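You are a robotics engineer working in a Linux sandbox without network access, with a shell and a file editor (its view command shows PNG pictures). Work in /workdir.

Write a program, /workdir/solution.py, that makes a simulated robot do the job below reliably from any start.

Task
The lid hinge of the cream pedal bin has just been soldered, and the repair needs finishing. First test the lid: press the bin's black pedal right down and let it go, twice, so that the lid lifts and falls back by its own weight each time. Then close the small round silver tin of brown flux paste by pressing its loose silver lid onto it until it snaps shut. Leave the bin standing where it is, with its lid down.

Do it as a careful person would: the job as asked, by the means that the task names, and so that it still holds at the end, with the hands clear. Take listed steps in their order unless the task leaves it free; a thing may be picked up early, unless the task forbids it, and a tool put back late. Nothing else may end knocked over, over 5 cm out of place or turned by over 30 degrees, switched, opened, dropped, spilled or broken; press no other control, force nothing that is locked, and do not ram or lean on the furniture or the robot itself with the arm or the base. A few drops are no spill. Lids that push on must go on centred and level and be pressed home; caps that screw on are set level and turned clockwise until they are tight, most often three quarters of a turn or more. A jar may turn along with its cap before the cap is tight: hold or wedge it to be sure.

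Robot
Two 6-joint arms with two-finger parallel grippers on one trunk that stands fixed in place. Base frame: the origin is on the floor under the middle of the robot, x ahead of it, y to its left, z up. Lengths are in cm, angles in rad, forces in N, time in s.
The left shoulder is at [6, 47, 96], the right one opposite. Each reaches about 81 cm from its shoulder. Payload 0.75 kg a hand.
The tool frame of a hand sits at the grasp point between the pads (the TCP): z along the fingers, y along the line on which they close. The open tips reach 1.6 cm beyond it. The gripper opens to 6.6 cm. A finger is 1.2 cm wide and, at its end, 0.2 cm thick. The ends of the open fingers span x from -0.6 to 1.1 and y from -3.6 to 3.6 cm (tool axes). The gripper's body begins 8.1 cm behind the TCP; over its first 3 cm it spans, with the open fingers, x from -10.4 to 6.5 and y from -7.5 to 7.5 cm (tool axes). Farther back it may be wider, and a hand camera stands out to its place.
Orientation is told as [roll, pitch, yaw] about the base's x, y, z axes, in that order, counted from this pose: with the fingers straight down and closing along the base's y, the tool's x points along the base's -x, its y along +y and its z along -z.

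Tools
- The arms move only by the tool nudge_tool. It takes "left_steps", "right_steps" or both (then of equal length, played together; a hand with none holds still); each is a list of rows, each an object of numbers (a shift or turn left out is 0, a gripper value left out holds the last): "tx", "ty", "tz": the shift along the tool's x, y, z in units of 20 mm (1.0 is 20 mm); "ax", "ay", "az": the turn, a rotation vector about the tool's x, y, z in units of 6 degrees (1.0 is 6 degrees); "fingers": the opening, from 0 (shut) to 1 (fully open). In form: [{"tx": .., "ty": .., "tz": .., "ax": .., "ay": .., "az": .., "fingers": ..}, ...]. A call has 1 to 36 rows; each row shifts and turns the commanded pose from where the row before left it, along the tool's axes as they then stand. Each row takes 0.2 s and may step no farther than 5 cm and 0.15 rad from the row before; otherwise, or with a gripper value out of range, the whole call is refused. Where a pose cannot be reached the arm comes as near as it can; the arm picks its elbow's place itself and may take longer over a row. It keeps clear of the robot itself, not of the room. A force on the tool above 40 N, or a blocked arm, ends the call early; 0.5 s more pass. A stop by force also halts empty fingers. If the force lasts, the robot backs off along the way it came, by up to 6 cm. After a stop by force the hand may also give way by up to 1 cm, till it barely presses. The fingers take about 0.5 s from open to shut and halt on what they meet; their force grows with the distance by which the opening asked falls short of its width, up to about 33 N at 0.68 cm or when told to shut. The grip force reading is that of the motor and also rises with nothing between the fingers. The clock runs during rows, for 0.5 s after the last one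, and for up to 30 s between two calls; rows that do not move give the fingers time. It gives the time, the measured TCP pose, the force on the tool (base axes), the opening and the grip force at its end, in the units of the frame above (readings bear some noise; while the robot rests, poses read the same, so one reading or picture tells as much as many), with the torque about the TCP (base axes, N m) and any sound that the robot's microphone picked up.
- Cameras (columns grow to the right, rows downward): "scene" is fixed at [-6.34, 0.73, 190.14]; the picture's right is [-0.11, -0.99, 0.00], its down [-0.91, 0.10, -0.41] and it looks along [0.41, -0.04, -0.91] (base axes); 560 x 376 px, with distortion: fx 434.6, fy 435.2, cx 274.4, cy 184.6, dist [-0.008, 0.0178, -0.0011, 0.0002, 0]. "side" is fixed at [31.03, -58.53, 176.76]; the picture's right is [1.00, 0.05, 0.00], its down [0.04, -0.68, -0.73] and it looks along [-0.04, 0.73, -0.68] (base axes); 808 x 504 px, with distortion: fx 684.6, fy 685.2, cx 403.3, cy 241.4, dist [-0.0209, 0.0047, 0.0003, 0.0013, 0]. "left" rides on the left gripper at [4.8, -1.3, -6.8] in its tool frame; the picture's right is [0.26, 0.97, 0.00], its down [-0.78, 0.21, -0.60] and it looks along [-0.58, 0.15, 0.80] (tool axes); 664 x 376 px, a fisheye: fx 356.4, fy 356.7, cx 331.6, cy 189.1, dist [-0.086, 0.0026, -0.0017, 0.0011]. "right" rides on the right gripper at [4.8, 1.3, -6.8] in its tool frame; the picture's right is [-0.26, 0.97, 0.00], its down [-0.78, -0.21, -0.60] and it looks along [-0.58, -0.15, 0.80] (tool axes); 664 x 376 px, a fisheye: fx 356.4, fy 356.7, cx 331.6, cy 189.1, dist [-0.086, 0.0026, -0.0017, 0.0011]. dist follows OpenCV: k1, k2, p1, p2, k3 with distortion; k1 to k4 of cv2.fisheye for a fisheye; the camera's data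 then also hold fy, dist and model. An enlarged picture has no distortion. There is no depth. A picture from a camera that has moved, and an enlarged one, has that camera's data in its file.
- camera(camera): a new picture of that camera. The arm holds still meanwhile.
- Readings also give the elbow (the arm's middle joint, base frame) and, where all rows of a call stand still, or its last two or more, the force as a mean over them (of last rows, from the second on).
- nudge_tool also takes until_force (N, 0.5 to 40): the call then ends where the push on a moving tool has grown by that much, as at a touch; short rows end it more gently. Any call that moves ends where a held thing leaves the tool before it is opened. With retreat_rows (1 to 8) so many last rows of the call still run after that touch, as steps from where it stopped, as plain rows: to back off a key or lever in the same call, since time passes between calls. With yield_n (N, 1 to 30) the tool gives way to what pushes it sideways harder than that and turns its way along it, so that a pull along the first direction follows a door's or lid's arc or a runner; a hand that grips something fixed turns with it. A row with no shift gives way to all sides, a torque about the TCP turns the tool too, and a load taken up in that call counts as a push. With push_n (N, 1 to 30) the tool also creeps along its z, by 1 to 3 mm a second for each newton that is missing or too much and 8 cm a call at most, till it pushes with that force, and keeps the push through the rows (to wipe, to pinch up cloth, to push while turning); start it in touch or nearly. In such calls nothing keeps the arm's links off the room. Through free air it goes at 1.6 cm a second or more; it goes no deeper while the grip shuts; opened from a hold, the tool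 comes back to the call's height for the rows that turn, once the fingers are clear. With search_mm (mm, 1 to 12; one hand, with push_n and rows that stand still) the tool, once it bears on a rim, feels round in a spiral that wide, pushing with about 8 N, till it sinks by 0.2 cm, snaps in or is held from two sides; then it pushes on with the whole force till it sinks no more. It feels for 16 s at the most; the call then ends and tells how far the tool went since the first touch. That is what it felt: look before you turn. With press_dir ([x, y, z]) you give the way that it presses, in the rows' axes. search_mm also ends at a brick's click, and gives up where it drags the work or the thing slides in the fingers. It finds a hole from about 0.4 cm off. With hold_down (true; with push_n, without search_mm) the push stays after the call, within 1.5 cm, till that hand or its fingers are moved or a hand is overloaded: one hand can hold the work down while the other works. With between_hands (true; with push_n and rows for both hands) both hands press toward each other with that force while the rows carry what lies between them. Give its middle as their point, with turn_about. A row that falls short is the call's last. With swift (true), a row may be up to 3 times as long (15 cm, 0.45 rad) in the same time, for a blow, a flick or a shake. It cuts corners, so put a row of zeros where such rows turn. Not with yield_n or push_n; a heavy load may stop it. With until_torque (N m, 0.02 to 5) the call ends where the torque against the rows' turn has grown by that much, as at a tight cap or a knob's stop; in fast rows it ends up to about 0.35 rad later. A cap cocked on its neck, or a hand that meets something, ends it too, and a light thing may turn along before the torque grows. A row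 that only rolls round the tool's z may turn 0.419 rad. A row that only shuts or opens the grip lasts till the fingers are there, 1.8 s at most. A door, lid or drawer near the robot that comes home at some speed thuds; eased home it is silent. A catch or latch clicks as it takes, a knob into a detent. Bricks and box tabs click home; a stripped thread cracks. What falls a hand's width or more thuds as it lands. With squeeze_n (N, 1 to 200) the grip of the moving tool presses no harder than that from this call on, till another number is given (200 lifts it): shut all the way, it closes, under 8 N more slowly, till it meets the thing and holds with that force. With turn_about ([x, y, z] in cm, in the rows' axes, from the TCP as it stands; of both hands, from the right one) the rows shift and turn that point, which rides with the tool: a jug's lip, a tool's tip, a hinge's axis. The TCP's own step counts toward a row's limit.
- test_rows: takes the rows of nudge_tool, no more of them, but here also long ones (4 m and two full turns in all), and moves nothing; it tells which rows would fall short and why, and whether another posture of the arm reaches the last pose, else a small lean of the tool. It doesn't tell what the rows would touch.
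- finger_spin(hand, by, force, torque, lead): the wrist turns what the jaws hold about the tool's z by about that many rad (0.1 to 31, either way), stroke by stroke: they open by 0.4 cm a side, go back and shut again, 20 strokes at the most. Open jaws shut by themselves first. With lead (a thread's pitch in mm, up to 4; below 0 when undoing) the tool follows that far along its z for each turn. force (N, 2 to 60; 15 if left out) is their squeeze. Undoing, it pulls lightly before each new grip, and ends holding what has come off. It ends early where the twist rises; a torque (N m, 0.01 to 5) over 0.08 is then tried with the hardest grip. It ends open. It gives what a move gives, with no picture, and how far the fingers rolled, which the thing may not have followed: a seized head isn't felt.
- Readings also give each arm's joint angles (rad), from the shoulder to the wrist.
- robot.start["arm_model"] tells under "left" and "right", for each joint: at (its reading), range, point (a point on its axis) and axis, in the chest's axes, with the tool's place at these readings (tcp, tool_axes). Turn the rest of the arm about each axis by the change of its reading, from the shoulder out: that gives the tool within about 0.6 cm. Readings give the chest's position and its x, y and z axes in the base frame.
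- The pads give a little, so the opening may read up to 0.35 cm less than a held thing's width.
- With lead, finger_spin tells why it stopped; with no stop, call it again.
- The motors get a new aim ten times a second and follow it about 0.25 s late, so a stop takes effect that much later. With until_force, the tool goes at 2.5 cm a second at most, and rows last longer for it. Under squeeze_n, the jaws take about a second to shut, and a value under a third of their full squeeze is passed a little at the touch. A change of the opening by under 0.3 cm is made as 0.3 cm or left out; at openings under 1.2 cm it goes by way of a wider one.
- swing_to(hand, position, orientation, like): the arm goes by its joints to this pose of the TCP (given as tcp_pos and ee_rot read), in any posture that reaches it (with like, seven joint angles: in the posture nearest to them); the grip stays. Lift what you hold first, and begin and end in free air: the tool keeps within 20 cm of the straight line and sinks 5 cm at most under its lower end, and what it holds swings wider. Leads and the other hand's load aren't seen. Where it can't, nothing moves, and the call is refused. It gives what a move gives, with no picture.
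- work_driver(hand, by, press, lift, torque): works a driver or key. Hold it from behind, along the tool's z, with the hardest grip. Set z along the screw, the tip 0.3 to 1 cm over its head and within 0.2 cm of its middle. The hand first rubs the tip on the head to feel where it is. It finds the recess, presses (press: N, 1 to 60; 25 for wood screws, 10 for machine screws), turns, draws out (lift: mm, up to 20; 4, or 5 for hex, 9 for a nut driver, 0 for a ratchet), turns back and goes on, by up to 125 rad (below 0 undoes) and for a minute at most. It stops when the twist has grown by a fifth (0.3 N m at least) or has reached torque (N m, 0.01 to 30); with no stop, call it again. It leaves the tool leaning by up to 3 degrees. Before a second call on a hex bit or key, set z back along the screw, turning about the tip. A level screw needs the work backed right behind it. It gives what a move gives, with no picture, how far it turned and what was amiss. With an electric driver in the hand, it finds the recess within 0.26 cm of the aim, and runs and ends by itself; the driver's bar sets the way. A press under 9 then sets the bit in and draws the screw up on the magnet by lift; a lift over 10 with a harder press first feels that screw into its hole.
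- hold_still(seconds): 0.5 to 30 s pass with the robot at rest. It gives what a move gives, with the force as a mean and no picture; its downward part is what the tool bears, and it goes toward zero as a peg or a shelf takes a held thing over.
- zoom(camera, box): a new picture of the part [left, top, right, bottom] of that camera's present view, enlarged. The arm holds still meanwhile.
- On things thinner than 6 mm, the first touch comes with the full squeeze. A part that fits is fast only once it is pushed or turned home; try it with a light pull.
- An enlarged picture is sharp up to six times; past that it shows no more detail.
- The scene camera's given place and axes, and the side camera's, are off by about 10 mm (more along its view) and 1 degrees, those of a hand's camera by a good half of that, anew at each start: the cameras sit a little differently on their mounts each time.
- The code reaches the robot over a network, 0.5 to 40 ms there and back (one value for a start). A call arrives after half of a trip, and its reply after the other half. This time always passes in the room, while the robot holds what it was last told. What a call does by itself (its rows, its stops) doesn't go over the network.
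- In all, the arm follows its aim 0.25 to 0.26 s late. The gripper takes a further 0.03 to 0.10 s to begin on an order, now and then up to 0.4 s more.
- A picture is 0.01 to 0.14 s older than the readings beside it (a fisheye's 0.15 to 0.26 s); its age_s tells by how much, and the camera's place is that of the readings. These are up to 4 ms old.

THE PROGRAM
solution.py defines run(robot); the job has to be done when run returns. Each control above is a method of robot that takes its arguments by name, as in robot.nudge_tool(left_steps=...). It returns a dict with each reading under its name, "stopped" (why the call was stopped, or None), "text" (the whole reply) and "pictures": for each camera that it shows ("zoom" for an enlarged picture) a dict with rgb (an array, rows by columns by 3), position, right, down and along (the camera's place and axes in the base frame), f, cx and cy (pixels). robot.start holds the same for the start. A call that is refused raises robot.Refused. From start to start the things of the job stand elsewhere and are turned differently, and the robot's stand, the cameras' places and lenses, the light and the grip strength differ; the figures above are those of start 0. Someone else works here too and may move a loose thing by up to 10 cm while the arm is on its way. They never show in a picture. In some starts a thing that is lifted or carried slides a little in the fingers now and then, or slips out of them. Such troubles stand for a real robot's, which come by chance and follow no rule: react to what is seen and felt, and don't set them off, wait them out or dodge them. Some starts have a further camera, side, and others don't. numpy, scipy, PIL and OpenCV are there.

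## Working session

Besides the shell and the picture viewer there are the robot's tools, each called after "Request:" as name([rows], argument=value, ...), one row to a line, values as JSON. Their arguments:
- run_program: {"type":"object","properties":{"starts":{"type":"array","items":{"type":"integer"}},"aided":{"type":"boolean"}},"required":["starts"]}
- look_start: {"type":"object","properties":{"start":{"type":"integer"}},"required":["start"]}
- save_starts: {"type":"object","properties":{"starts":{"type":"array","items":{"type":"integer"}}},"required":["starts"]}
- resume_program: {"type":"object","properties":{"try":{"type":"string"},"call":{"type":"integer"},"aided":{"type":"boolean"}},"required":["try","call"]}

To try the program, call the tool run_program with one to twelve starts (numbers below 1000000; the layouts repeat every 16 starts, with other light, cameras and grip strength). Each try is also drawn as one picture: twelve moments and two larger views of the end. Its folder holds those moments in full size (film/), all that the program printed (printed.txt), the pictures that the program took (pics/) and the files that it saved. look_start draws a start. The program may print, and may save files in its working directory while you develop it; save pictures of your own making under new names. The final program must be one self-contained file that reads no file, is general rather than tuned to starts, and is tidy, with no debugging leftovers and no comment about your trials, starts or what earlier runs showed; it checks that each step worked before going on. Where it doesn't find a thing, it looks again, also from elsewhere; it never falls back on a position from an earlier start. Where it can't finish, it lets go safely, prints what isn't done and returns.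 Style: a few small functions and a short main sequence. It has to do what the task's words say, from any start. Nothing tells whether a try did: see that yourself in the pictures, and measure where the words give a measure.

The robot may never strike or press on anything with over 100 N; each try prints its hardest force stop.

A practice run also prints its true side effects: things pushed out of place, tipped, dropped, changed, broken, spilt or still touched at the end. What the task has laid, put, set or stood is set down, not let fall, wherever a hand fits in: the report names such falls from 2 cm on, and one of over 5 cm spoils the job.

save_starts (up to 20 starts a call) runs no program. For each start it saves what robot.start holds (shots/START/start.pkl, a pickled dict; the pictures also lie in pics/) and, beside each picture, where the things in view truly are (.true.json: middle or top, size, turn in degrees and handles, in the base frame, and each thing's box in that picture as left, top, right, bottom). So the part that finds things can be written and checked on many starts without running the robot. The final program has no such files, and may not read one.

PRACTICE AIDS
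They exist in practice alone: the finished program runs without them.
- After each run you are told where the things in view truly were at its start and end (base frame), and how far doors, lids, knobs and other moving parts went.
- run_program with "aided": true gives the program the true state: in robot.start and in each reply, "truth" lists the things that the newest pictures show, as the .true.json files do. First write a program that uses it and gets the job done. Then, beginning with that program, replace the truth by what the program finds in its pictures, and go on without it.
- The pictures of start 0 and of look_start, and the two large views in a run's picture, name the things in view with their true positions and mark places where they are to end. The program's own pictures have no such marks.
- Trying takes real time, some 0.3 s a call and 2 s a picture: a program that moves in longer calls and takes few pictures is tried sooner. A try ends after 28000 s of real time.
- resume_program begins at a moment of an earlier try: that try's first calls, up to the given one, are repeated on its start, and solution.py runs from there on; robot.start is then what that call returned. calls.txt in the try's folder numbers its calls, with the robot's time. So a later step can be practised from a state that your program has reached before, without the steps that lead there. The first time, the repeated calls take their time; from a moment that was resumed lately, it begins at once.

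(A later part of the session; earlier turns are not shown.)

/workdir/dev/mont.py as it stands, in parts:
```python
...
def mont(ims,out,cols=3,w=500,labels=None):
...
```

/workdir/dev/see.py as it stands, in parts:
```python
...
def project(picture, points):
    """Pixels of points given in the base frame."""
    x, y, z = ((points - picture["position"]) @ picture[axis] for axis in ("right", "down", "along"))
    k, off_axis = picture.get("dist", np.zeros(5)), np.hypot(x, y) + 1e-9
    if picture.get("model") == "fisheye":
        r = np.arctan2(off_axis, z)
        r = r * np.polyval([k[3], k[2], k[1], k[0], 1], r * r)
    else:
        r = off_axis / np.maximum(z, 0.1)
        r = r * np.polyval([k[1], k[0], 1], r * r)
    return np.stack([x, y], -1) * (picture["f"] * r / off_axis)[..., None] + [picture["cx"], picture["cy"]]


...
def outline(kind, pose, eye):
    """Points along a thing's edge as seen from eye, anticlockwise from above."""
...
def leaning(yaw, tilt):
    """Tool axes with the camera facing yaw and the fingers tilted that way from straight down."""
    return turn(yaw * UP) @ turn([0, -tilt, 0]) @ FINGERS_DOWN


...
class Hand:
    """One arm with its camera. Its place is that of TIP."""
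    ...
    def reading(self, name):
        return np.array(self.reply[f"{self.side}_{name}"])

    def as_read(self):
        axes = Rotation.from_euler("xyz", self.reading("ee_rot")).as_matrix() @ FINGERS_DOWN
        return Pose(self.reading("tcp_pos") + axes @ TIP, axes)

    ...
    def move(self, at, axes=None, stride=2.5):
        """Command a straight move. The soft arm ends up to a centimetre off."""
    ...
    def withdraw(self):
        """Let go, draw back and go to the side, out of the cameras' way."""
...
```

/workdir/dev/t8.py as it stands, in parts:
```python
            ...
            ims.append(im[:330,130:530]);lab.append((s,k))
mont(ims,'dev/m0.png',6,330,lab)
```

```bash
cd /workdir; cut -c1-210 runs/008_start0/notes.txt | awk 'NR<=45 || NR>=72'
```

```text
1 mv l [ 30.23 46.78 113.39] lag [ 0.23 -0.22 -0.71] [0.1 0.9 0.2] F [ 0.9 -0.9 -8.2] 6.6 
2 mv l [ 25.91 12.43 110.89] lag [-0.09 0.43 -0.21] [ 0.9 -0.1 0.1] F [-4.9 12.8 -9.2] 6.6 
4 look left mount 1 [-0.24 0.1 -0.51] skew [0. 0. 0.]
4 measure pedal OK 0.79 [44.75 2.81 94.24] [0.5 0.2] ([45.5, 1.9, 94.0], -0.0)
5 mv l [ 29.77 46.83 114.05] lag [-0.23 -0.17 -0.05] [ 0.1 -0.3 0. ] F [ -8.7 -0.1 -12. ] 6.6 
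5 SEARCH pedal [44.75 2.81 94.5 ] [0.5 0.2] ([45.5, 1.9, 94.0], -0.0)
6 mv l [ 32.25 9.63 108.35] lag [-0.11 0.31 -0.15] [0.8 0. 0.3] F [-7.6 14.1 -8.3] 6.6 
8 look left mount 2 [-0.23 0.1 -0.53] skew [0. 0. 0.]
8 measure pedal OK 0.9 [44.85 2.6 94.55] [0.9 1.3] ([45.5, 1.9, 94.0], -0.0)
9 mv l [ 39.34 5.32 103.97] lag [-0.2 -0.07 0.42] [ 0.1 -0.2 0.1] F [ 2.1 -3.6 7.9] 6.6 
11 look left mount 2 [-0.23 0.1 -0.53] skew [0. 0. 0.]
11 measure pedal OK 0.88 [44.82 2.39 94.78] [1.8 0.7] ([45.5, 1.9, 94.0], -0.0)
12 mv l [43.23 3.4 98.57] lag [0.18 0.09 0.28] [ 0.3 -0.1 0.5] F [ 3. -4.1 6.7] 6.6 
14 look left mount 3 [-0.25 0.08 -0.47] skew [0. 0. 0.]
14 measure pedal OK 0.81 [45.16 2.37 94.48] [ 2.6 -0.1] ([45.5, 1.9, 94.0], -0.0)
14 APPROACH pedal [45.16 2.37 94.48] [ 2.6 -0.1] ([45.5, 1.9, 94.0], -0.0)
15 mv l [43.16 3.37 98.35] lag [0.11 0.05 0.07] [ 0.2 -0.1 0.3] F [ 2.4 -5.1 5.2] 0.0  ([45.5, 1.9, 94.0], -0.0)
16 mv l [44.69 2.62 96.31] lag [-0.27 0.21 -0.18] [0.7 0.2 0.1] F [-11.1 14.3 -0.6] 0.0  ([45.5, 1.9, 94.0], -0.0)
17 mv l [45.02 2.41 95.97] lag [-0.18 0.19 -0.22] [0.6 0.2 0.1] F [-11.6 14. -1.6] 0.0  ([45.5, 1.9, 94.0], -0.0)
18 mv l [45.08 2.29 96.07] lag [-0.06 0.07 0.17] [ 0.3 -0. -0. ] F [-2.8 4.7 3.3] 0.0  ([45.5, 1.9, 94.0], -0.0)
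19 mv l [45.08 2.31 95.91] lag [ 0.05 -0.03 0.32] [ 0.1 -0.1 0. ] F [ 1.9 -4. 7. ] 0.0  ([45.5, 1.9, 94.0], -0.0)
20 mv l [45.01 2.42 95.48] lag [ 0.1 -0.01 0.19] [ 0.2 -0.1 0.1] F [ 2.8 -4.7 6.3] 0.0  ([45.5, 1.9, 94.0], -0.0)
21 mv l [45.02 2.47 95.29] lag [0.16 0.05 0.28] [ 0.1 -0.1 0.2] F [ 2.8 -3.6 5.4] 0.0  ([45.5, 1.9, 94.0], -0.0)
22 mv l [45.03 2.47 95.24] lag [0.23 0.12 0.33] [ 0.1 -0.1 0.2] F [0.1 0.2 4.1] 0.0  ([45.5, 1.9, 94.0], -0.0)
22 SUNK [44.96 2.41 95.19] [0.07 0.07 0.05] ([41.0, 33.0, 90.4], 0) ([32.0, 12.7, 90.8], 0)
23 mv l [45.07 2.42 95.1 ] lag [0.27 0.07 0.44] [ 0.1 -0.2 0.3] F [ 2. -2.8 7.4] 0.0  ([45.5, 1.9, 94.0], -0.0)
24 mv l [45.03 2.44 94.76] lag [0.23 0.09 0.35] [-0. -0.2 0.2] F [ 2.6 -2.4 6.1] 0.0  ([45.5, 1.9, 94.0], -0.0)
25 mv l [45.06 2.39 94.71] lag [0.26 0.03 0.55] [-0.1 -0.3 0.2] F [ 1.8 -3.8 6.7] 0.0  ([45.5, 1.9, 94.0], 0.0)
26 mv l [45.12 2.36 94.67] lag [0.31 0.01 0.76] [-0.3 -0.7 0.1] F [ 2.2 -1.7 8.5] 0.0  ([45.5, 1.9, 94.0], 0.0)
27 mv l [45.12 2.36 94.67] lag [0.31 0.01 1.01] [-0.4 -0.8 0.1] F [0.3 1. 9.7] 0.0  ([45.5, 1.9, 94.0], 0.0)
28 mv l [45.15 2.33 94.67] lag [ 0.34 -0.03 1.27] [-0.4 -0.9 0.1] F [-0.2 -1.3 11.4] 0.0  ([45.5, 1.9, 94.0], 0.0)
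29 mv l [45.2 2.28 94.69] lag [ 0.39 -0.08 1.53] [-0.5 -1.3 0.1] F [ 1.1 -3.8 14.5] 0.0  ([45.5, 1.9, 94.0], 0.0)
30 mv l [45.24 2.24 94.68] lag [ 0.44 -0.11 1.77] [-0.7 -1.4 0.1] F [ 1.3 -3.5 15.6] 0.0  ([45.5, 1.9, 94.0], 0.0)
31 mv l [45.26 2.21 94.66] lag [ 0.46 -0.15 2.01] [-0.9 -1.5 0. ] F [-0.2 -1.6 15. ] 0.0  ([45.5, 1.9, 94.0], 0.0)
32 mv l [45.3 2.16 94.63] lag [ 0.5 -0.19 2.22] [-1. -1.9 0. ] F [ 0.2 -3.2 18.3] 0.0  ([45.5, 1.9, 94.0], 0.1)
33 mv l [45.31 2.16 94.55] lag [ 0.51 -0.2 2.4 ] [-1.2 -1.9 0. ] F [-0.3 -1.1 17.8] 0.0  ([45.5, 1.9, 93.9], 0.3)
34 mv l [45.29 2.17 94.47] lag [ 0.49 -0.19 2.57] [-1.3 -1.9 0.1] F [-0.9 -0.3 18.9] 0.0  ([45.5, 1.9, 93.8], 0.5)
35 mv l [45.32 2.16 94.35] lag [ 0.51 -0.19 2.69] [-1.5 -2. 0. ] F [-1. 0.9 19.4] 0.0  ([45.5, 1.9, 93.7], 0.7)
36 mv l [45.3 2.18 94.1 ] lag [ 0.5 -0.17 2.69] [-1.5 -2. -0. ] F [-1.4 0.7 18.4] 0.0  ([45.5, 1.9, 93.4], 1.3)
37 mv l [45.31 2.17 93.75] lag [ 0.51 -0.18 2.6 ] [-1.3 -1.9 -0.1] F [-1.4 0.9 18. ] 0.0  ([45.5, 1.9, 93.1], 2.1)
38 mv l [45.3 2.17 93.32] lag [ 0.5 -0.19 2.42] [-1.2 -2. -0. ] F [-1.5 -0.6 18. ] 0.0  ([45.5, 1.9, 92.7], 3.1)
39 mv l [45.34 2.18 92.82] lag [ 0.54 -0.17 2.16] [-1. -1.8 0. ] F [ 2. -1.5 15.3] 0.0 click ([45.6, 1.9, 92.2], 4.2)
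40 mv l [45.35 2.19 92.36] lag [ 0.54 -0.17 1.95] [-1. -1.6 0. ] F [ 3.1 -4. 14. ] 0.0 click ([45.6, 1.9, 91.7], 5.3)
40 PRESSED ('click', 4.2, 26) True [45.35 2.19 92.36] [ 3.1 -4. 14. ]
41 mv l [43.1 2.91 98.95] lag [ 0.11 0.16 -2.63] [2.3 1.1 0.3] F [-0.8 1.5 -9. ] 0.0 click ([45.5, 1.9, 94.0], -0.0)
68 mv l [45.43 2.17 92.19] lag [ 0.48 -0.36 1.7 ] [-0.9 -1.7 -0.1] F [ 2. -4.2 14.2] 0.0 click ([45.6, 1.9, 91.6], 5.7)
68 PRESSED ('click', 4.2, 26) True [45.43 2.17 92.19] [ 2. -4.2 14.2]
69 mv l [43.15 2.94 98.97] lag [ 0.16 0.19 -2.61] [2.4 1. 0.4] F [ 0.2 1.7 -9.3] 0.0 click ([45.5, 1.9, 94.0], -0.0)
71 mv l [43.11 2.84 99.21] lag [ 0.12 0.09 -2.37] [2.2 1. 0.3] F [ 3.2 -2.8 -6.7] 6.6 clickthud
72 mv l [43.12 2.83 98.12] lag [ 0.01 -0.01 -1.09] [1.1 0.6 0.3] F [ 7.7 -11.4 3. ] 6.6 clickthud
73 mv l [43.13 2.83 98.08] lag [ 0.01 -0.02 -1.13] [1.1 0.5 0.2] F [ 7.3 -11.8 3.6] 6.6 clickthud
74 mv l [ 37.48 5.52 107.46] lag [ 0.21 -0.24 -2.18] [2.2 0.7 0.2] F [ 1.2 0.8 -8.3] 6.6 clickthud
75 mv l [ 29.73 46.73 113.8 ] lag [-0.27 -0.27 -0.3 ] [-0.2 -0.2 0.2] F [ -7.3 0.1 -10.4] 6.6 clickthud
77 measure lid OK 1.0 [40.82 33.54 91.29] [-0.9 0.6] ([41.0, 33.0, 90.4], 0)
77 SEARCH lid [41.17 33.67 90.8 ] [0. 0.] ([41.0, 33.0, 90.4], 0)
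79 measure tin OK 1.0 [31.61 12.92 92.98] [ 0.1 -0.7] ([32.0, 12.7, 90.8], 0)
79 SEARCH tin [32.17 13.17 91.6 ] [0. 0.] ([32.0, 12.7, 90.8], 0)
79 POSTURE [-0.91 0. ]
80 mv l [ 28.96 17.38 105.5 ] lag [-0.15 0.26 -0.1 ] [ 0.6 -0.1 0.5] F [-8.5 11.1 -6.4] 6.6 clickthud
82 look left mount 4 [-0.18 0.13 -0.55] skew [0. 0. 0.]
82 measure tin OK 1.0 [31.79 12.85 91.54] [ 1.7 -0.7] ([32.0, 12.7, 90.8], 0)
83 mv l [30.71 14.6 98.95] lag [ 0.04 -0.07 0.27] [ 0. -0.6 0.1] F [ 1.5 -3. 6.1] 6.6 clickthud
85 look left mount 5 [-0.17 0.14 -0.49] skew [-0.9 -1.5 -0. ]
85 measure tin OK 1.0 [32.07 12.71 91.53] [-0.4 0.1] ([32.0, 12.7, 90.8], 0)
86 mv l [31.79 13.25 94.91] lag [ 0.2 -0.02 0.39] [ 0.2 -0.4 0.1] F [ 2.7 -2.2 6.7] 6.6 clickthud
88 look left mount 6 [-0.17 0.1 -0.55] skew [-0.6 -1.2 -0. ]
88 measure tin OK 1.0 [31.97 12.73 91.4 ] [-0.3 0.8] ([32.0, 12.7, 90.8], 0)
88 APPROACH tin [31.95 12.78 91.39] [-0. 0.] ([32.0, 12.7, 90.8], 0)
88 POSTURE [-0.36 0. ]
89 mv l [ 36.37 35.17 103.79] lag [-0.13 -0.27 -1.01] [ 0.7 1.3 -0.1] F [ 0.1 -0.5 -8.3] 6.6 clickthud
91 look left mount 7 [-0.22 0.06 -0.56] skew [-0.8 -0.4 -0. ]
91 measure lid OK 1.0 [41.07 33.14 90.5 ] [-1.4 0.5] ([41.0, 33.0, 90.4], 0)
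92 mv l [38.45 34.19 97.89] lag [0.05 0.06 0.52] [-0. -0.3 -0. ] F [ 2.5 -0.6 6.7] 6.6 clickthud
94 look left mount 8 [-0.22 0.06 -0.57] skew [-0.8 1.1 -0. ]
94 measure lid OK 1.0 [40.83 33.13 90.52] [ 0.4 -0.4] ([41.0, 33.0, 90.4], 0)
95 mv l [40.3 33.35 93.97] lag [0.08 0.02 0.43] [-0.4 -0.7 -0. ] F [ 3.1 -0.9 6.8] 6.6 clickthud
97 look left mount 9 [-0.2 0.08 -0.55] skew [-0.6 0.6 -0. ]
97 measure lid OK 1.0 [40.91 33.02 90.69] [0.4 0.2] ([41.0, 33.0, 90.4], 0)
97 APPROACH lid [40.94 33.03 90.69] [0. 0.] ([41.0, 33.0, 90.4], 0)
98 mv l [40.86 33.15 92.45] lag [-0.08 0.12 0.25] [-0.2 -0.3 -0. ] F [-3.1 1.7 3.3] 6.6 clickthud
99 mv l [40.91 33.03 92.11] lag [-0.1 0.11 0.21] [-0.2 -0.1 -0. ] F [-4.4 2.7 2.4] 6.6 clickthud
100 mv l [41.02 32.91 91.88] lag [-0.01 -0.01 0.29] [-0.2 -0.4 -0. ] F [-1.6 1.1 3.8] 6.6 clickthud
101 mv l [41.05 32.91 91.65] lag [ 0.1 -0.13 0.36] [-0.2 -0.5 -0. ] F [ 2.3 -0.6 6.1] 6.6 clickthud
102 mv l [40.86 33. 91.28] lag [ 0.02 -0.17 0.28] [-0.1 -0.3 -0. ] F [ 2.6 -1.8 6.3] 6.6 clickthud
103 mv l [40.99 33.02 91.08] lag [ 0.07 -0.18 0.39] [-0.2 -0.5 0.1] F [ 0.9 -1.4 6.4] 6.6 clickthud
104 mv l [40.96 33.07 90.79] lag [ 0.09 -0.14 0.4 ] [-0.2 -0.5 0.1] F [ 1.5 -2. 6.5] 6.6 clickthud
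105 mv l [41.03 33.04 90.54] lag [ 0.18 -0.14 0.45] [-0.2 -0.5 0.1] F [ 2.9 -1.2 6.8] 6.6 clickthud
106 mv l [40.98 33.05 90.16] lag [ 0.22 -0.12 0.37] [-0.3 -0.6 0.1] F [2.6 0.4 6.9] 6.6 clickthud
107 mv l [40.98 33.05 90.14] lag [ 0.26 -0.11 0.47] [-0.3 -0.6 0.1] F [ 5.8 -1.4 12. ] 6.58 clickthud
107 SUNK [40.94 33.03 90.04] [0.04 0.01 0.1 ] ([41.0, 33.0, 90.4], 0) ([32.0, 12.7, 90.8], 0)
108 mv l [40.77 32.69 90.11] lag [ 0.06 -0.47 0.44] [-0.7 -0.4 0.1] F [ 5.4 -5.2 12.2] 4.25 clickthud ([40.8, 32.7, 90.7], 1) ([32.0, 12.7, 90.8], 0)
109 mv l [40.53 32.78 92.81] lag [-0.24 0.09 -1.29] [0.5 1.5 0.1] F [ -0.3 1.5 -10.3] 4.25 clickthud ([40.6, 32.8, 93.3], 3) ([32.0, 12.7, 90.8], 0)
110 mv l [32.41 12.47 93.82] lag [-0.03 0.32 -0.28] [ 0.5 -0.3 0.7] F [-9.9 14.2 -4.1] 4.25 clickthud ([32.5, 12.4, 94.5], 2) ([32.0, 12.7, 90.8], 0)
112 look left mount 9 [-0.2 0.08 -0.55] skew [-0.8 -0.4 -0. ]
112 measure lid OK 0.96 [32.44 12.31 94.64] [-0.7 -1.7] ([32.5, 12.3, 94.4], 2)
113 mv l [32.37 12.33 93.56] lag [-0.07 0.33 -0.24] [ 0.9 -0. 0.4] F [-9.5 13.3 -2.5] 4.25 clickthud ([32.5, 12.2, 94.2], 3) ([32.0, 12.7, 90.8], 0)
114 mv l [32.43 12.19 93.4 ] lag [-0.03 0.28 -0.1 ] [ 0.7 -0.1 0.4] F [-5.6 8.2 0.6] 4.25 clickthud ([32.5, 12.1, 94.0], 3) ([32.0, 12.7, 90.8], 0)
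115 mv l [32.57 12.02 93.27] lag [0.13 0.06 0.07] [ 0.5 -0.4 0.4] F [-0.6 1.8 3.5] 4.25 clickthud ([32.7, 11.9, 93.9], 2) ([32.0, 12.7, 90.8], 0)
116 mv l [32.51 12.13 92.91] lag [ 0.24 -0.05 0.01] [ 0.5 -0.3 0.4] F [ 4. -4.7 4.8] 4.25 clickthud ([32.6, 12.0, 93.5], 2) ([32.0, 12.7, 90.8], 0)
116 SUNK [32.4 12.24 92.97] [ 0.11 -0.11 -0.05] ([32.6, 12.0, 93.5], 2) ([32.0, 12.7, 90.8], 0)
118 look left mount 9 [-0.2 0.08 -0.55] skew [-0.8 -0.4 -0. ]
118 measure lid OK 1.0 [32.51 12.07 93.73] [-0.5 -1.5] ([32.6, 12.0, 93.5], 2)
118 measure tin OK 1.0 [31.9 12.74 91.52] [ 0. -0.] ([32.0, 12.7, 90.8], 0)
119 mv l [32.28 12.4 92.48] lag [ 0.21 -0.01 -0.42] [ 0.9 -0. 0.3] F [ 6.2 -7.9 3.8] 4.25 clickthud ([32.4, 12.2, 93.1], 3) ([32.0, 12.7, 90.8], 0)
120 mv l [32.05 12.7 91.98] lag [ 0.18 0.07 -0.92] [1.4 0.4 0.3] F [ 9.2 -10.9 2.4] 4.25 clickthud ([32.2, 12.6, 92.6], 3) ([32.0, 12.7, 90.8], 0)
121 mv l [31.93 12.82 91.58] lag [ 0.21 0.07 -1.02] [1.5 0.5 0.3] F [ 10.9 -12.6 1.4] 4.25 clickthud ([32.0, 12.7, 92.2], 3) ([32.0, 12.7, 90.8], 0)
122 mv l [31.91 12.81 91.55] lag [ 0.22 0.05 -0.93] [1.4 0.4 0.3] F [ 10.5 -12.6 1.6] 4.25 clickthud ([32.0, 12.7, 92.2], 3) ([32.0, 12.7, 90.8], 0)
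123 mv l [31.82 12.87 91.36] lag [ 0.14 0.1 -1.03] [1.5 0.5 0.3] F [ 10.4 -12.2 1.7] 4.25 clickthud ([31.9, 12.7, 92.0], 3) ([32.0, 12.7, 90.8], 0)
124 mv l [31.8 12.9 91.33] lag [ 0.04 0.17 -1.06] [1.6 0.6 0.2] F [ 7.3 -9. 0.3] 4.25 clickthud ([31.9, 12.8, 91.9], 3) ([32.0, 12.7, 90.8], 0)
125 mv l [31.8 12.89 91.34] lag [-0.06 0.23 -1.05] [1.5 0.5 0.2] F [-2.6 2.1 -3.9] 4.25 clickthud ([31.9, 12.8, 92.0], 3) ([32.0, 12.7, 90.8], 0)
126 mv l [31.87 12.79 91.44] lag [-0.09 0.19 -0.95] [1.4 0.3 0.2] F [-6.2 6.7 -5.5] 4.25 clickthud ([32.0, 12.7, 92.1], 3) ([32.0, 12.7, 90.8], 0)
126 SUNK [31.9 12.83 91.46] [-0.03 -0.04 -0.02] ([32.0, 12.7, 92.1], 3) ([32.0, 12.7, 90.8], 0)
127 mv l [31.89 12.77 91.47] lag [-0.07 0.17 -0.67] [1.4 0.3 0.2] F [ 0.8 -0.4 -0.9] 4.25  ([32.0, 12.6, 92.1], 3) ([32.0, 12.7, 90.8], 0)
128 mv l [31.98 12.67 91.47] lag [ 0.02 0.07 -0.43] [1. 0.1 0.1] F [ 3.6 -4.6 3. ] 4.25  ([32.1, 12.5, 92.1], 3) ([32.0, 12.7, 90.8], 0)
129 mv l [32.03 12.6 91.34] lag [ 0.07 0.01 -0.31] [ 0.8 -0.1 0.3] F [ 4.3 -6.6 4.8] 4.25  ([32.1, 12.5, 92.0], 3) ([32.0, 12.7, 90.8], 0)
130 mv l [32.07 12.56 91.28] lag [ 0.11 -0.04 -0.11] [ 0.7 -0.2 0.3] F [ 5. -7.1 7.3] 4.25  ([32.1, 12.4, 91.9], 2) ([32.0, 12.7, 90.9], 0)
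131 mv l [32.11 12.49 91.23] lag [ 0.15 -0.1 0.09] [ 0.5 -0.4 0.3] F [ 3.9 -6. 9. ] 4.25  ([32.2, 12.3, 91.9], 4) ([32.0, 12.7, 90.9], 0)
132 mv l [32.11 12.49 91.09] lag [ 0.15 -0.11 0.2 ] [ 0.4 -0.4 0.3] F [ 7.4 -8.5 10.4] 4.25  ([32.2, 12.3, 91.7], 9) ([32.0, 12.7, 90.8], 0)
133 mv l [32.15 12.45 91.06] lag [ 0.19 -0.15 0.42] [ 0.2 -0.6 0.3] F [ 7.7 -9.3 14.9] 4.25  ([32.2, 12.3, 91.7], 9) ([32.0, 12.7, 90.8], 1)
134 mv l [32.16 12.42 91.04] lag [ 0.2 -0.17 0.65] [ 0. -0.7 0.3] F [ 6.5 -8.2 17.3] 4.25  ([32.2, 12.2, 91.7], 9) ([32.0, 12.6, 90.8], 1)
135 mv l [32.21 12.37 91. ] lag [ 0.25 -0.23 0.85] [-0.4 -1. 0.3] F [ 5.3 -8.2 18.3] 4.25  ([32.3, 12.2, 91.7], 10) ([32.0, 12.6, 90.8], 1)
136 mv l [32.28 12.29 90.98] lag [ 0.32 -0.3 1.08] [-0.6 -1.2 0.3] F [ 3.9 -5.9 19.4] 4.25  ([32.3, 12.2, 91.7], 10) ([32.1, 12.6, 90.8], 1)
137 mv l [32.34 12.25 90.83] lag [ 0.38 -0.35 1.19] [-0.8 -1.3 0.3] F [ 5.5 -7.7 20.3] 4.25  ([32.4, 12.1, 91.7], 10) ([32.1, 12.6, 90.8], 0)
138 mv l [32.34 12.22 90.72] lag [ 0.38 -0.37 1.33] [-1. -1.5 0.3] F [ 6.8 -7.7 20.2] 4.25  ([32.4, 12.1, 91.7], 10) ([32.1, 12.6, 90.8], 0)
139 mv l [32.34 12.18 90.58] lag [ 0.39 -0.42 1.44] [-1.1 -1.6 0.3] F [ 4.8 -6.7 19.5] 4.22  ([32.4, 12.1, 91.7], 10) ([32.1, 12.6, 90.8], 0)
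140 mv l [32.39 12.17 90.45] lag [ 0.43 -0.42 1.56] [-1.3 -1.7 0.3] F [ 4.4 -5.5 20. ] 4.2  ([32.4, 12.1, 91.7], 10) ([32.1, 12.6, 90.8], 0)
141 mv l [32.43 12.21 90.12] lag [ 0.47 -0.39 1.48] [-1.2 -1.7 0.3] F [ 3.6 -5.2 19.2] 4.03  ([32.4, 12.1, 91.7], 11) ([32.1, 12.6, 90.8], 1)
142 mv l [32.51 12.18 90.08] lag [ 0.56 -0.42 1.69] [-1.3 -1.9 0.2] F [ 7.5 -6.9 24.4] 4.0  ([32.5, 12.1, 91.7], 11) ([32.1, 12.6, 90.8], 1)
142 PRESSED ('snap', 1.0, 26) False [32.51 12.18 90.08] [ 7.5 -6.9 24.4]
142 PRINT no snap
143 mv l [32.44 12.22 90.17] lag [-0.07 0.05 0.09] [ 0.1 -0.8 0.2] F [-8.8 10.5 0.8] 4.0  ([32.5, 12.1, 91.8], 13) ([32.1, 12.6, 90.8], 0)
144 mv l [32.76 12.46 90.09] lag [0.25 0.28 0.01] [ 0.2 -0.7 0.3] F [-4. 8.7 1.3] 6.58 
145 mv l [ 32.69 12.26 102.2 ] lag [ 0.06 -0.16 -1.89] [1.9 0.8 0.1] F [-2.3 0.3 -7.7] 6.6 
146 mv l [ 30.11 46.8 113.3 ] lag [ 0.11 -0.2 -0.8 ] [-0.1 0.8 -0.1] F [ 0.9 -0.4 -8.3] 6.6 
```

```bash
cd /workdir && grep -v " look " runs/008_start3/notes.txt | grep -n -B7 -A3 "stopped" | cut -c1-200; echo; grep -E "SEARCH|APPROACH|POSTURE|PRINT|SUNK| no " runs/008_start3/notes.txt | cut -c1-150;echo; grep -E "SEARCH|APPROACH|POSTURE|PRINT|SUNK| no " runs/008_start1/notes.txt | cut -c1-150; echo; grep -B6 "PRINT" runs/008_start11/notes.txt | cut -c1-200 | head -16
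```

```text
110-118 measure tin OK 1.0 [40.66 0.96 91.53] [-0.2 0.2] ([40.8, 1.5, 90.8], 0)
111-118 APPROACH tin [40.66 0.95 91.53] [-0. 0.] ([40.8, 1.5, 90.8], 0)
112-118 POSTURE [-0.56 0.15]
113-119 mv l [41.7 24.27 98.52] lag [ 0.09 -0.23 -6.28] [ 0.4 0.9 -0.1] F [12.9 -9.9 0.8] 6.6 
114-121 measure lid OK 1.0 [45.99 22.55 90.71] [-1.3 0.4] ([46.0, 23.0, 90.4], 0)
115-122 mv l [43.68 23.76 92.76] lag [-0.01 -0.18 -4.84] [-0.5 -0.2 -0.1] F [ 1.2 -1.9 6.3] 6.6 
116-124 measure lid OK 1.0 [45.9 22.61 90.76] [ 0.9 -0.1] ([46.0, 23.0, 90.4], 0)
117:125 PRINT the left arm was stopped: stopped in row 2 (left hand): the force on the tool passed its limit at 40 N (the readings are from after the stop); the commanded pose is now the measured one
118-126 mv l [44.37 23.35 90.28] lag [-0.01 0. 0.01] [0. 0. 0.] F [ 0.3 -0.7 1.4] 6.6 
119-127 mv l [44.37 23.35 90.28] lag [-0.01 0. 0.01] [ 0. -0. 0.1] F [ 1.1 -0.2 1.7] 6.6 
120-128 mv l [ 42.95 24.26 102.89] lag [-0.07 0.06 -1.26] [1. 1.1 0.3] F [ 0.4 -1.1 -8.1] 6.6 

22 SEARCH pedal [ 50.71 -10.19 94.5 ] [-1.8 0.7] ([50.6, -8.4, 94.0], -0.0)
31 APPROACH pedal [50.75 -8.97 94.67] [-0.9 3.8] ([50.6, -8.4, 94.0], -0.0)
35 SUNK [50.56 -8.91 95.36] [ 0.07 -0.04 0.02] ([46.0, 23.0, 90.4], 0) ([41.8, 7.8, 90.8], 0)
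64 SUNK [50.56 -8.91 95.36] [ 0.03 -0.03 0. ] ([46.0, 23.0, 90.4], 0) ([41.8, 7.8, 90.8], 0)
90 SEARCH lid [45.83 21.83 90.8 ] [0. 0.] ([46.0, 23.0, 90.4], 0)
92 SEARCH tin [41.5 7. 91.6] [0. 0.] ([41.8, 7.8, 90.8], 0)
92 POSTURE [-0.84 0. ]
101 measure tin no 0.4 [33.44 -4.97 92.32] [1.8 3.7] ([40.8, 1.5, 90.8], 0)
101 measure tin no 0.43 [50.34 15.37 93.21] [-4. -3.3] ([40.8, 1.5, 90.8], 0)
101 measure tin no 0.37 [53.3 3.19 93.88] [-9.8 -2.1] ([40.8, 1.5, 90.8], 0)
101 measure tin no 0.55 [54.35 17.49 92.96] [-4.6 2.2] ([40.8, 1.5, 90.8], 0)
101 measure tin no 0.42 [46.81 12.73 92.01] [ 3.7 -2.5] ([40.8, 1.5, 90.8], 0)
101 measure tin no 0.36 [41.54 6.9 91.63] [12.5 -0.4] ([40.8, 1.5, 90.8], 0)
101 PRINT the tin is not where it was seen
107 SEARCH lid [45.83 21.83 90.8 ] [0. 0.] ([46.0, 23.0, 90.4], 0)
109 SEARCH tin [40.33 0.83 91.6 ] [0. 0.] ([40.8, 1.5, 90.8], 0)
109 POSTURE [-0.93 0.15]
118 APPROACH tin [40.66 0.95 91.53] [-0. 0.] ([40.8, 1.5, 90.8], 0)
118 POSTURE [-0.56 0.15]
125 PRINT the left arm was stopped: stopped in row 2 (left hand): the force on the tool passed its limit at 40 N (the readings are from after the stop
131 SEARCH lid [45.83 21.83 90.8 ] [0. 0.] ([46.0, 23.0, 90.4], 0)
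133 SEARCH tin [40.33 0.83 91.6 ] [0. 0.] ([40.8, 1.5, 90.8], 0)
133 POSTURE [-0.93 0.15]
142 APPROACH tin [40.68 0.99 91.51] [0. 0.] ([40.8, 1.5, 90.8], 0)
142 POSTURE [-0.56 0.15]
151 APPROACH lid [45.95 22.7 90.81] [0. 0.] ([46.0, 23.0, 90.4], 0)
162 SUNK [45.95 22.7 90.16] [ 0.01 -0.07 0.15] ([46.0, 23.0, 90.4], 0) ([40.8, 1.5, 90.8], 0)
170 SUNK [41.11 0.38 93.23] [-0.03 -0.03 -0.22] ([41.3, 0.9, 93.4], 4) ([40.8, 1.5, 90.8], 0)
176 SUNK [40.64 1.05 91.7 ] [-0.01 -0.03 -0.2 ] ([40.8, 1.5, 91.9], 5) ([40.7, 1.8, 90.8], 0)
202 PRINT no snap

6 SEARCH pedal [44.36 -2.54 94.5 ] [1.4 1.6] ([45.5, -3.1, 94.0], -0.0)
15 APPROACH pedal [45.45 -4.38 94.01] [ 3.3 -0.6] ([45.5, -3.1, 94.0], -0.0)
25 SUNK [45.26 -4.32 94.72] [-0.06 -0.05 -0.18] ([41.0, 28.0, 90.4], 0) ([28.4, 17.5, 90.8], 0)
56 SUNK [45.26 -4.32 94.72] [-0.02 -0.05 -0.1 ] ([41.0, 28.0, 90.4], 0) ([28.4, 17.5, 90.8], 0)
82 SEARCH lid [43. 27.33 90.8 ] [0. 0.] ([41.0, 28.0, 90.4], 0)
84 SEARCH tin [30.17 16.67 91.6 ] [0. 0.] ([28.4, 17.5, 90.8], 0)
84 POSTURE [-0.9 0. ]
93 measure tin no 0.59 [38.22 24.01 92.93] [-1. -4.8] ([36.9, 18.7, 90.8], 0)
93 measure tin no 0.52 [35. 22.61 92.13] [ 6.4 -2.6] ([36.9, 18.7, 90.8], 0)
93 measure tin no 0.54 [36.14 15.94 92.79] [5. 3.2] ([36.9, 18.7, 90.8], 0)
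93 measure tin no 0.4 [29.63 20.45 94.34] [ 1.5 -0.8] ([36.9, 18.7, 90.8], 0)
93 PRINT the tin is not where it was seen
99 SEARCH lid [43. 27.33 90.8 ] [0. 0.] ([41.0, 28.0, 90.4], 0)
101 SEARCH tin [39. 18. 91.6] [0. 0.] ([36.9, 18.7, 90.8], 0)
101 POSTURE [-0.72 0. ]
110 APPROACH tin [36.71 18.82 91.66] [-0. 0.] ([36.9, 18.7, 90.8], 0)
110 POSTURE [-0.49 0. ]
119 APPROACH lid [40.84 28.02 90.89] [ 0. -0.] ([41.0, 28.0, 90.4], 0)
129 SUNK [40.84 28.02 90.24] [ 0.02 -0.03 0.03] ([41.0, 28.0, 90.4], 0) ([36.9, 18.7, 90.8], 0)
139 SUNK [37.22 18.28 93.31] [ 0.03 -0.04 -0.27] ([37.5, 18.1, 93.4], 2) ([36.9, 18.7, 90.8], 0)
149 SUNK [36.6 18.85 91.79] [ 0.02 -0.02 -0.04] ([36.8, 18.7, 92.0], 2) ([36.9, 18.7, 90.8], 0)

128 mv l [41.34 28.6 90.73] lag [ 0.33 -0.18 0.63] [-0.2 -0.7 0.2] F [ 1.5 -2.3 5.6] 4.23  ([41.4, 28.0, 91.0], 1) ([46.4, 17.1, 90.8], 0)
129 mv l [41.29 28.63 90.45] lag [ 0.28 -0.15 0.6 ] [-0.2 -0.7 0.2] F [ 2.1 -0.9 5.4] 4.23  ([41.4, 28.0, 90.7], 1) ([46.4, 17.1, 90.8], 0)
130 mv l [41.28 28.61 90.29] lag [ 0.27 -0.17 0.69] [-0.2 -0.6 0.2] F [ 3.5 -1.5 9.6] 4.23  ([41.4, 28.0, 90.6], 1) ([46.4, 17.1, 90.8], 0)
131 mv l [41.3 28.62 90.29] lag [ 0.29 -0.17 0.94] [-0.3 -0.7 -0.2] F [ 4.9 -2.5 16.8] 4.23  ([41.4, 28.0, 90.6], 1) ([46.4, 17.1, 90.8], 0)
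132 mv l [41.32 28.6 90.29] lag [ 0.3 -0.18 1.19] [-0.4 -0.9 -0.2] F [ 3.5 -2.7 19.7] 4.23  ([41.4, 28.0, 90.6], 1) ([46.4, 17.1, 90.8], 0)
132 PRESSED ('nothing', np.float64(3.8190200048910583), 13) False [41.32 28.6 90.29] [ 3.5 -2.7 19.7]
132 PRINT the lid has slipped
--
191 mv l [41.76 28.6 90.72] lag [ 0.36 -0.13 0.62] [-0. -0.7 -0. ] F [ 1.5 -0.7 4.3] 4.22  ([41.8, 28.0, 90.9], 2) ([46.4, 17.1, 90.8], 0)
192 mv l [41.76 28.57 90.47] lag [ 0.36 -0.16 0.62] [-0. -0.7 -0. ] F [ 1.4 -1.6 5.1] 4.22  ([41.8, 28.0, 90.7], 2) ([46.4, 17.1, 90.8], 0)
193 mv l [41.79 28.62 90.29] lag [ 0.39 -0.12 0.69] [-0.1 -0.8 -0. ] F [ 2.8 -1.8 9. ] 4.22  ([41.8, 28.0, 90.5], 1) ([46.4, 17.1, 90.8], 0)
194 mv l [41.8 28.6 90.29] lag [ 0.4 -0.13 0.94] [-0.2 -0.9 -0.3] F [ 3.7 -1.9 13.5] 4.22  ([41.8, 28.0, 90.5], 1) ([46.4, 17.1, 90.8], 0)
195 mv l [41.81 28.61 90.29] lag [ 0.41 -0.12 1.19] [-0.4 -1.1 -0.3] F [ 5.2 -2.1 18.6] 4.22  ([41.8, 28.0, 90.5], 1) ([46.4, 17.1, 90.8], 0)
195 PRESSED ('nothing', np.float64(3.747900653695879), 13) False [41.81 28.61 90.29] [ 5.2 -2.1 18.6]
195 PRINT the lid has slipped
--
```

```bash
cd /workdir && cat > dev/show.py <<'EOF'
"""show.py run:call ... : logged measures with outlines"""
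import sys,pickle; sys.path.insert(0,'dev')
from see import *; from mont import mont
ims=[];lab=[];C={}
for a in sys.argv[1:]:
    r,ns=a.split(':')
    L=C.get(r) or C.setdefault(r,pickle.load(open(f'runs/{r.replace("_","_start")}/log.pkl','rb')))
    for n in (sorted({e['n'] for e in L if e.get('ok') is False}) if ns=='no' else map(int,ns.split(','))):
        E=[e for e in L if e['n']==n];pic=E[-1]['pic']
        im=(255*(pic['rgb'][...,::-1]/255)**.7).astype(np.uint8).copy()
        if 'clear' in pic: cv2.drawContours(im,cv2.findContours(np.uint8(pic['clear']<.5),1,1)[0],-1,(255,100,0))
        for e in E:
            if 'out' in e:
                for p in project(pic,outline(e['kind'],e['out'],pic['position']))[::2]: cv2.circle(im,tuple(map(int,p)),1,(0,255,0) if e['ok'] else (0,0,255),-1)
        ims.append(im);lab.append(f'{r}:{n} '+' '.join(f"{e['kind']}{e['share']:.2f}" for e in E if 'out' in e))
mont(ims[:12],'dev/m0.png',min(3,len(ims)),560,lab)
EOF
python3 dev/show.py 008_11:no 008_3:no
```

```text
(no output)
```

View /workdir/dev/m0.png

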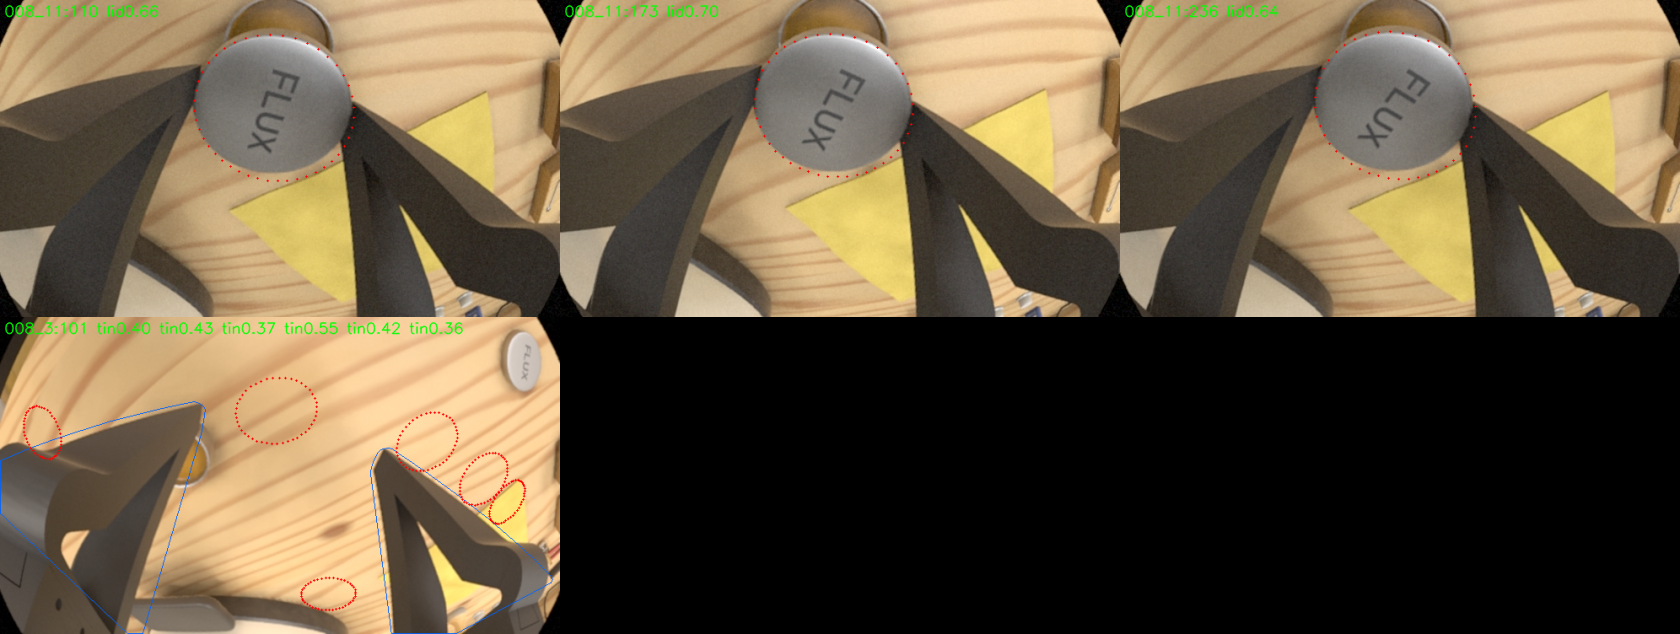

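```bash
cd /workdir && grep -E "^(11[0-6]) mv" runs/008_start3/notes.txt | cut -c1-200; grep -E "^ *(110|111|113)\b" runs/008_start3/calls.txt | cut -c1-100,2000-; sed -n 108,112p runs/008_start3/calls.txt | cut -c1-400; grep -E "^(16[3-9]|17[0-9]|18[0-4]) m" runs/008_start3/notes.txt | cut -c1-200
```

```text
110 mv l [ 37.18 5.06 100.31] lag [-0.17 0.22 -5.29] [ 0. -0.4 0.1] F [-11.5 17.4 -7.3] 6.6 
113 mv l [38.96 2.93 93.58] lag [-0.17 -0. -5.05] [ 0. -0.3 -0.3] F [-3.3 3. 3.8] 6.6 
116 mv l [39.91 1.73 90.23] lag [-0.29 0.24 -4.34] [-0.1 -0.4 -1.1] F [-13.7 21. 1.9] 6.58 
110 112.5 s nudge_tool
111 113.5 s hold_still
113 114.7 s nudge_tool
108 108.2 s camera
109 108.3 s zoom
110 112.5 s nudge_tool
111 113.5 s hold_still
112 113.5 s camera
163 mv l [45.72 22.23 90.31] lag [-0.16 -0.63 0.87] [-0.9 -0.7 0.4] F [ 3.9 -4.8 12.4] 4.23  ([45.8, 22.6, 90.6], 1) ([40.8, 1.5, 90.8], 0)
164 mv l [45.5 22.51 92.67] lag [-0.22 0.28 -1.43] [1.1 1.3 0.5] F [ 0.6 1.5 -8.6] 4.23  ([45.5, 22.8, 93.0], 4) ([40.8, 1.5, 90.8], 0)
165 mv l [41.25 0.51 94.29] lag [0.09 0.16 0.19] [ 0.4 -0.3 0.7] F [-16.6 22.6 -7.1] 4.23  ([41.5, 1.0, 94.7], 3) ([40.8, 1.5, 90.8], 0)
167 measure lid OK 1.0 [41.3 0.42 94.97] [-0.6 -2.7] ([41.5, 1.0, 94.7], 3)
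168 mv l [41.14 0.27 94.27] lag [ 0.14 -0. 0.47] [ 0.4 -0.4 0.5] F [-3.9 5.1 2.8] 4.23  ([41.4, 0.8, 94.7], 3) ([40.8, 1.5, 90.8], 0)
169 mv l [41.12 0.3 93.48] lag [ 0.15 -0.09 -0.02] [ 0.6 -0.2 0.5] F [ 7. -11.1 5.8] 4.23  ([41.3, 0.8, 93.9], 3) ([40.8, 1.5, 90.8], 0)
170 mv l [41.08 0.35 93. ] lag [ 0.12 -0.12 -0.24] [ 0.7 -0.1 0.4] F [ 9.3 -12.4 5.3] 4.23  ([41.3, 0.9, 93.4], 4) ([40.8, 1.5, 90.8], 0)
172 measure lid OK 1.0 [41.09 0.29 93.7 ] [-0.3 -3.2] ([41.3, 0.9, 93.4], 4)
172 measure tin OK 1.0 [40.65 0.98 91.62] [ 0. -0.] ([40.8, 1.5, 90.8], 0)
173 mv l [40.79 0.73 91.53] lag [-0.01 0. -1.71] [1.8 0.7 0.4] F [ 17.5 -24.6 3.1] 4.23  ([41.0, 1.2, 91.9], 5) ([40.8, 1.5, 90.8], 0)
174 mv l [40.66 0.92 91.52] lag [-0.02 -0.08 -1.72] [1.8 0.7 0.4] F [ 18.4 -25.5 2.6] 4.23  ([40.9, 1.4, 91.9], 5) ([40.7, 1.7, 90.9], 0)
175 mv l [40.6 0.97 91.5 ] lag [-0.05 -0.16 -1.74] [1.7 0.6 0.4] F [ 17.6 -25.7 3.7] 4.23  ([40.8, 1.5, 91.9], 5) ([40.6, 1.8, 90.8], 0)
176 mv l [40.63 1.02 91.5 ] lag [-0.06 -0.2 -1.74] [1.8 0.7 0.4] F [ 17.5 -25. 4.2] 4.23  ([40.8, 1.5, 91.9], 5) ([40.7, 1.8, 90.8], 0)
177 mv l [40.68 1.07 91.5 ] lag [-0.01 -0.15 -1.49] [1.7 0.5 0.4] F [ 13.9 -20.2 3.3] 4.23  ([40.9, 1.6, 91.9], 5) ([40.7, 1.8, 90.8], 0)
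178 mv l [40.67 1.07 91.49] lag [-0.02 -0.14 -1.25] [1.2 0.4 0.3] F [ 16.6 -23. 3.9] 4.23  ([40.9, 1.6, 91.9], 4) ([40.7, 1.8, 90.9], 1)
179 mv l [40.69 1.08 91.48] lag [ 0. -0.14 -1.01] [1.2 0.3 0.4] F [ 14.4 -23.1 5.9] 4.23  ([40.9, 1.6, 91.9], 4) ([40.7, 1.8, 90.9], 0)
180 mv l [40.72 1.07 91.42] lag [ 0.03 -0.15 -0.82] [1. 0.2 0.4] F [ 14.6 -21.7 7.5] 4.23  ([40.9, 1.6, 91.8], 6) ([40.7, 1.8, 90.9], 0)
181 mv l [40.75 1.04 91.4 ] lag [ 0.06 -0.18 -0.59] [ 0.7 -0.1 0.4] F [ 13.8 -19. 8.7] 4.23  ([40.9, 1.5, 91.8], 8) ([40.7, 1.8, 90.8], 0)
182 mv l [40.76 1.01 91.36] lag [ 0.07 -0.21 -0.38] [ 0.6 -0.1 0.4] F [ 13.4 -19.7 8.7] 4.23  ([40.9, 1.5, 91.8], 9) ([40.7, 1.8, 90.8], 0)
183 mv l [40.79 0.97 91.34] lag [ 0.1 -0.25 -0.15] [ 0.4 -0.1 0.4] F [ 13.5 -19.2 10.4] 4.23  ([41.0, 1.5, 91.8], 9) ([40.7, 1.8, 90.8], 0)
184 mv l [40.8 0.92 91.34] lag [ 0.11 -0.3 0.1 ] [ 0.1 -0.4 0.4] F [ 13.2 -17.8 9.7] 4.23  ([41.0, 1.4, 91.7], 9) ([40.7, 1.8, 90.8], 0)
```

```bash
cd /workdir && cat > solution.py <<'EOF'
import sys; sys.path.insert(0,'/workdir/dev')
from see import *
def run(robot):
    h=Hand(robot,'left'); h.withdraw()
    for p,t in(([37.4,4.8,105.6],.15),([37.4,4.8,105.6],.3),([37.4,4.8,105.6],.5),([37.4,-8,105.6],.3)):
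        h.move(np.array(p),leaning(-.93,t)); print((h.at-h.aim.at).round(1),h.reading('joint angles'),[k for k in h.reply if 'left' not in k and 'right' not in k],[l for l in h.reply['text'].split('\n') if not l.startswith(('left_','right_','chest','time'))])
        h.aim=h.as_read(); h.withdraw()
    r=robot.test_rows(left_steps=[{'tx':-30}]); print({k:v for k,v in r.items()})
    r=robot.test_rows(left_steps=[{'tx':-1}]); print({k:v for k,v in r.items()})
EOF
```

```text
(no output)
```

Request:
run_program(starts=[3], aided=true)

```text
start 3: the program ran to its end; ended at 30 s after 11 calls; force stops 0; side effects: none; picture: runs/009_start3/film.png
truly, at the start (base frame, cm): pedal middle [50.6, -8.4, 94.0], turned to -0.0 degrees (shut 0.0, open 6.0); flux tin middle [41.8, 7.8, 90.8], turned 98.0 degrees; flux tin lid middle [46.0, 23.0, 90.4], turned -90.0 degrees; white jig wire middle [64.9, 31.3, 92.0], turned to 12.0 degrees (shut -8.0, open 22.0); yellow polishing cloth middle [65.3, 15.7, 90.2], its own corners [[56.3, 21.6, 90.2], [59.2, 6.5, 90.3], [74.0, 10.3, 90.4], [71.3, 24.9, 90.3]], 97% lying open; potentiometer wiring jig middle [66.5, 35.0, 91.6], turned -81.0 degrees; loose guitar neck middle [57.4, 56.5, 91.2], turned -89.0 degrees; spare machine head middle [73.6, 28.0, 91.7], turned -150.0 degrees
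truly, at the end (base frame, cm): pedal middle [50.6, -8.4, 94.0], turned to -0.0 degrees (shut 0.0, open 6.0); flux tin middle [41.8, 7.8, 90.8], turned 98.0 degrees; loose guitar neck middle [57.4, 56.5, 91.2], turned -89.0 degrees; flux tin lid middle [46.0, 23.0, 90.4], turned -90.0 degrees; white jig wire middle [64.9, 31.3, 92.0], turned to 12.0 degrees (shut -8.0, open 22.0); potentiometer wiring jig middle [66.5, 35.0, 91.6], turned -81.0 degrees
truly, parts that move: pedal turns from 0 (shut) to 6 (open) degrees: -0 at the start, -0 to -0 on the way, -0 at the end; white jig wire turns from -8 (shut) to 22 (open) degrees: 12 at the start, 12 to 12 on the way, 12 at the end; pedal bin lid turns from 0 (shut) to 94 (open) degrees: -0 at the start, -0 to -0 on the way, -0 at the end
ed; short by 2.5 cm and 0.035 rad)', "left joints allow a turn about the tool's z of: [3.142, -2.793]"]
{'stopped': None, 'text': 'left hand would fall short: row 1 (row 1: joint 5 at its end (1 is at the shoulder); short by 38.6 cm and 0.0 rad; no clear posture reaches the last pose from here)', 'left hand would fall short': 'row 1 (row 1: joint 5 at its end (1 is at the shoulder); short by 38.6 cm and 0.0 rad; no clear posture reaches the last pose from here)', 'truth': [{'name': 'pedal', 'centre': [50.6, -8.4, 94.0], 'handles': [[50.3, -8.3, 94.5]], 'moves': 'turns', 'axis': [-0.25, -0.97, 0.0], 'pivot': [74.3, -14.5, 93.7], 'now': -0.0, 'shut_open': [0.0, 6.0]}, {'name': 'flux tin', 'centre': [41.8, 7.8, 90.8], 'size': [3.8, 3.8, 1.5], 'yaw': 98.0, 'tilt': 0, 'foot_top_z': [90.1, 91.6]}, {'name': 'loose guitar neck', 'centre': [57.4, 56.5, 91.2], 'size': [58.0, 6.2, 2.3], 'yaw': -89.0, 'tilt': 0, 'foot_top_z': [90.1, 92.4]}, {'name': 'flux tin lid', 'centre': [46.0, 23.0, 90.4],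 'size': [4.4, 4.3, 0.7], 'yaw': -90.0, 'tilt': 0, 'foot_top_z': [90.1, 90.8]}, {'name': 'white jig wire', 'centre': [64.9, 31.3, 92.0], 'handles': [[64.0, 31.3, 92.0]], 'moves': 'turns', 'axis': [0.0, 0.0, 1.0], 'pivot': [68.4, 30.7, 92.0], 'now': 12.0, 'shut_open': [-8.0, 22.0]}, {'name': 'potentiometer wiring jig', 'centre': [66.5, 35.0, 91.6], 'size': [11.0, 7.0, 3.1], 'yaw': -81.0, 'tilt': 0, 'foot_top_z': [90.1, 93.2]}], 'pictures': {}}
{'stopped': None, 'text': 'every row is in reach', 'every row is in reach': '', 'truth': [{'name': 'pedal', 'centre': [50.6, -8.4, 94.0], 'handles': [[50.3, -8.3, 94.5]], 'moves': 'turns', 'axis': [-0.25, -0.97, 0.0], 'pivot': [74.3, -14.5, 93.7], 'now': -0.0, 'shut_open': [0.0, 6.0]}, {'name': 'flux tin', 'centre': [41.8, 7.8, 90.8], 'size': [3.8, 3.8, 1.5], 'yaw': 98.0, 'tilt': 0, 'foot_top_z': [90.1, 91.6]}, {'name': 'loose guitar neck', 'centre': [57.4, 56.5, 91.2], 'size': [58.0, 6.2, 2.3], 'yaw': -89.0, 'tilt': 0, 'foot_top_z': [90.1, 92.4]}, {'name': 'flux tin lid', 'centre': [46.0, 23.0, 90.4], 'size': [4.4, 4.3, 0.7], 'yaw': -90.0, 'tilt': 0, 'foot_top_z': [90.1, 90.8]}, {'name': 'white jig wire', 'centre': [64.9, 31.3, 92.0], 'handles': [[64.0, 31.3, 92.0]], 'moves': 'turns', 'axis': [0.0, 0.0, 1.0], 'pivot': [68.4, 30.7, 92.0], 'now': 12.0, 'shut_open': [-8.0, 22.0]}, {'name': 'potentiometer wiring jig', 'centre': [66.5, 35.0, 91.6], 'size': [11.0, 7.0, 3.1], 'yaw': -81.0, 'tilt': 0, 'foot_top_z': [90.1, 93.2]}], 'pictures': {}}
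```

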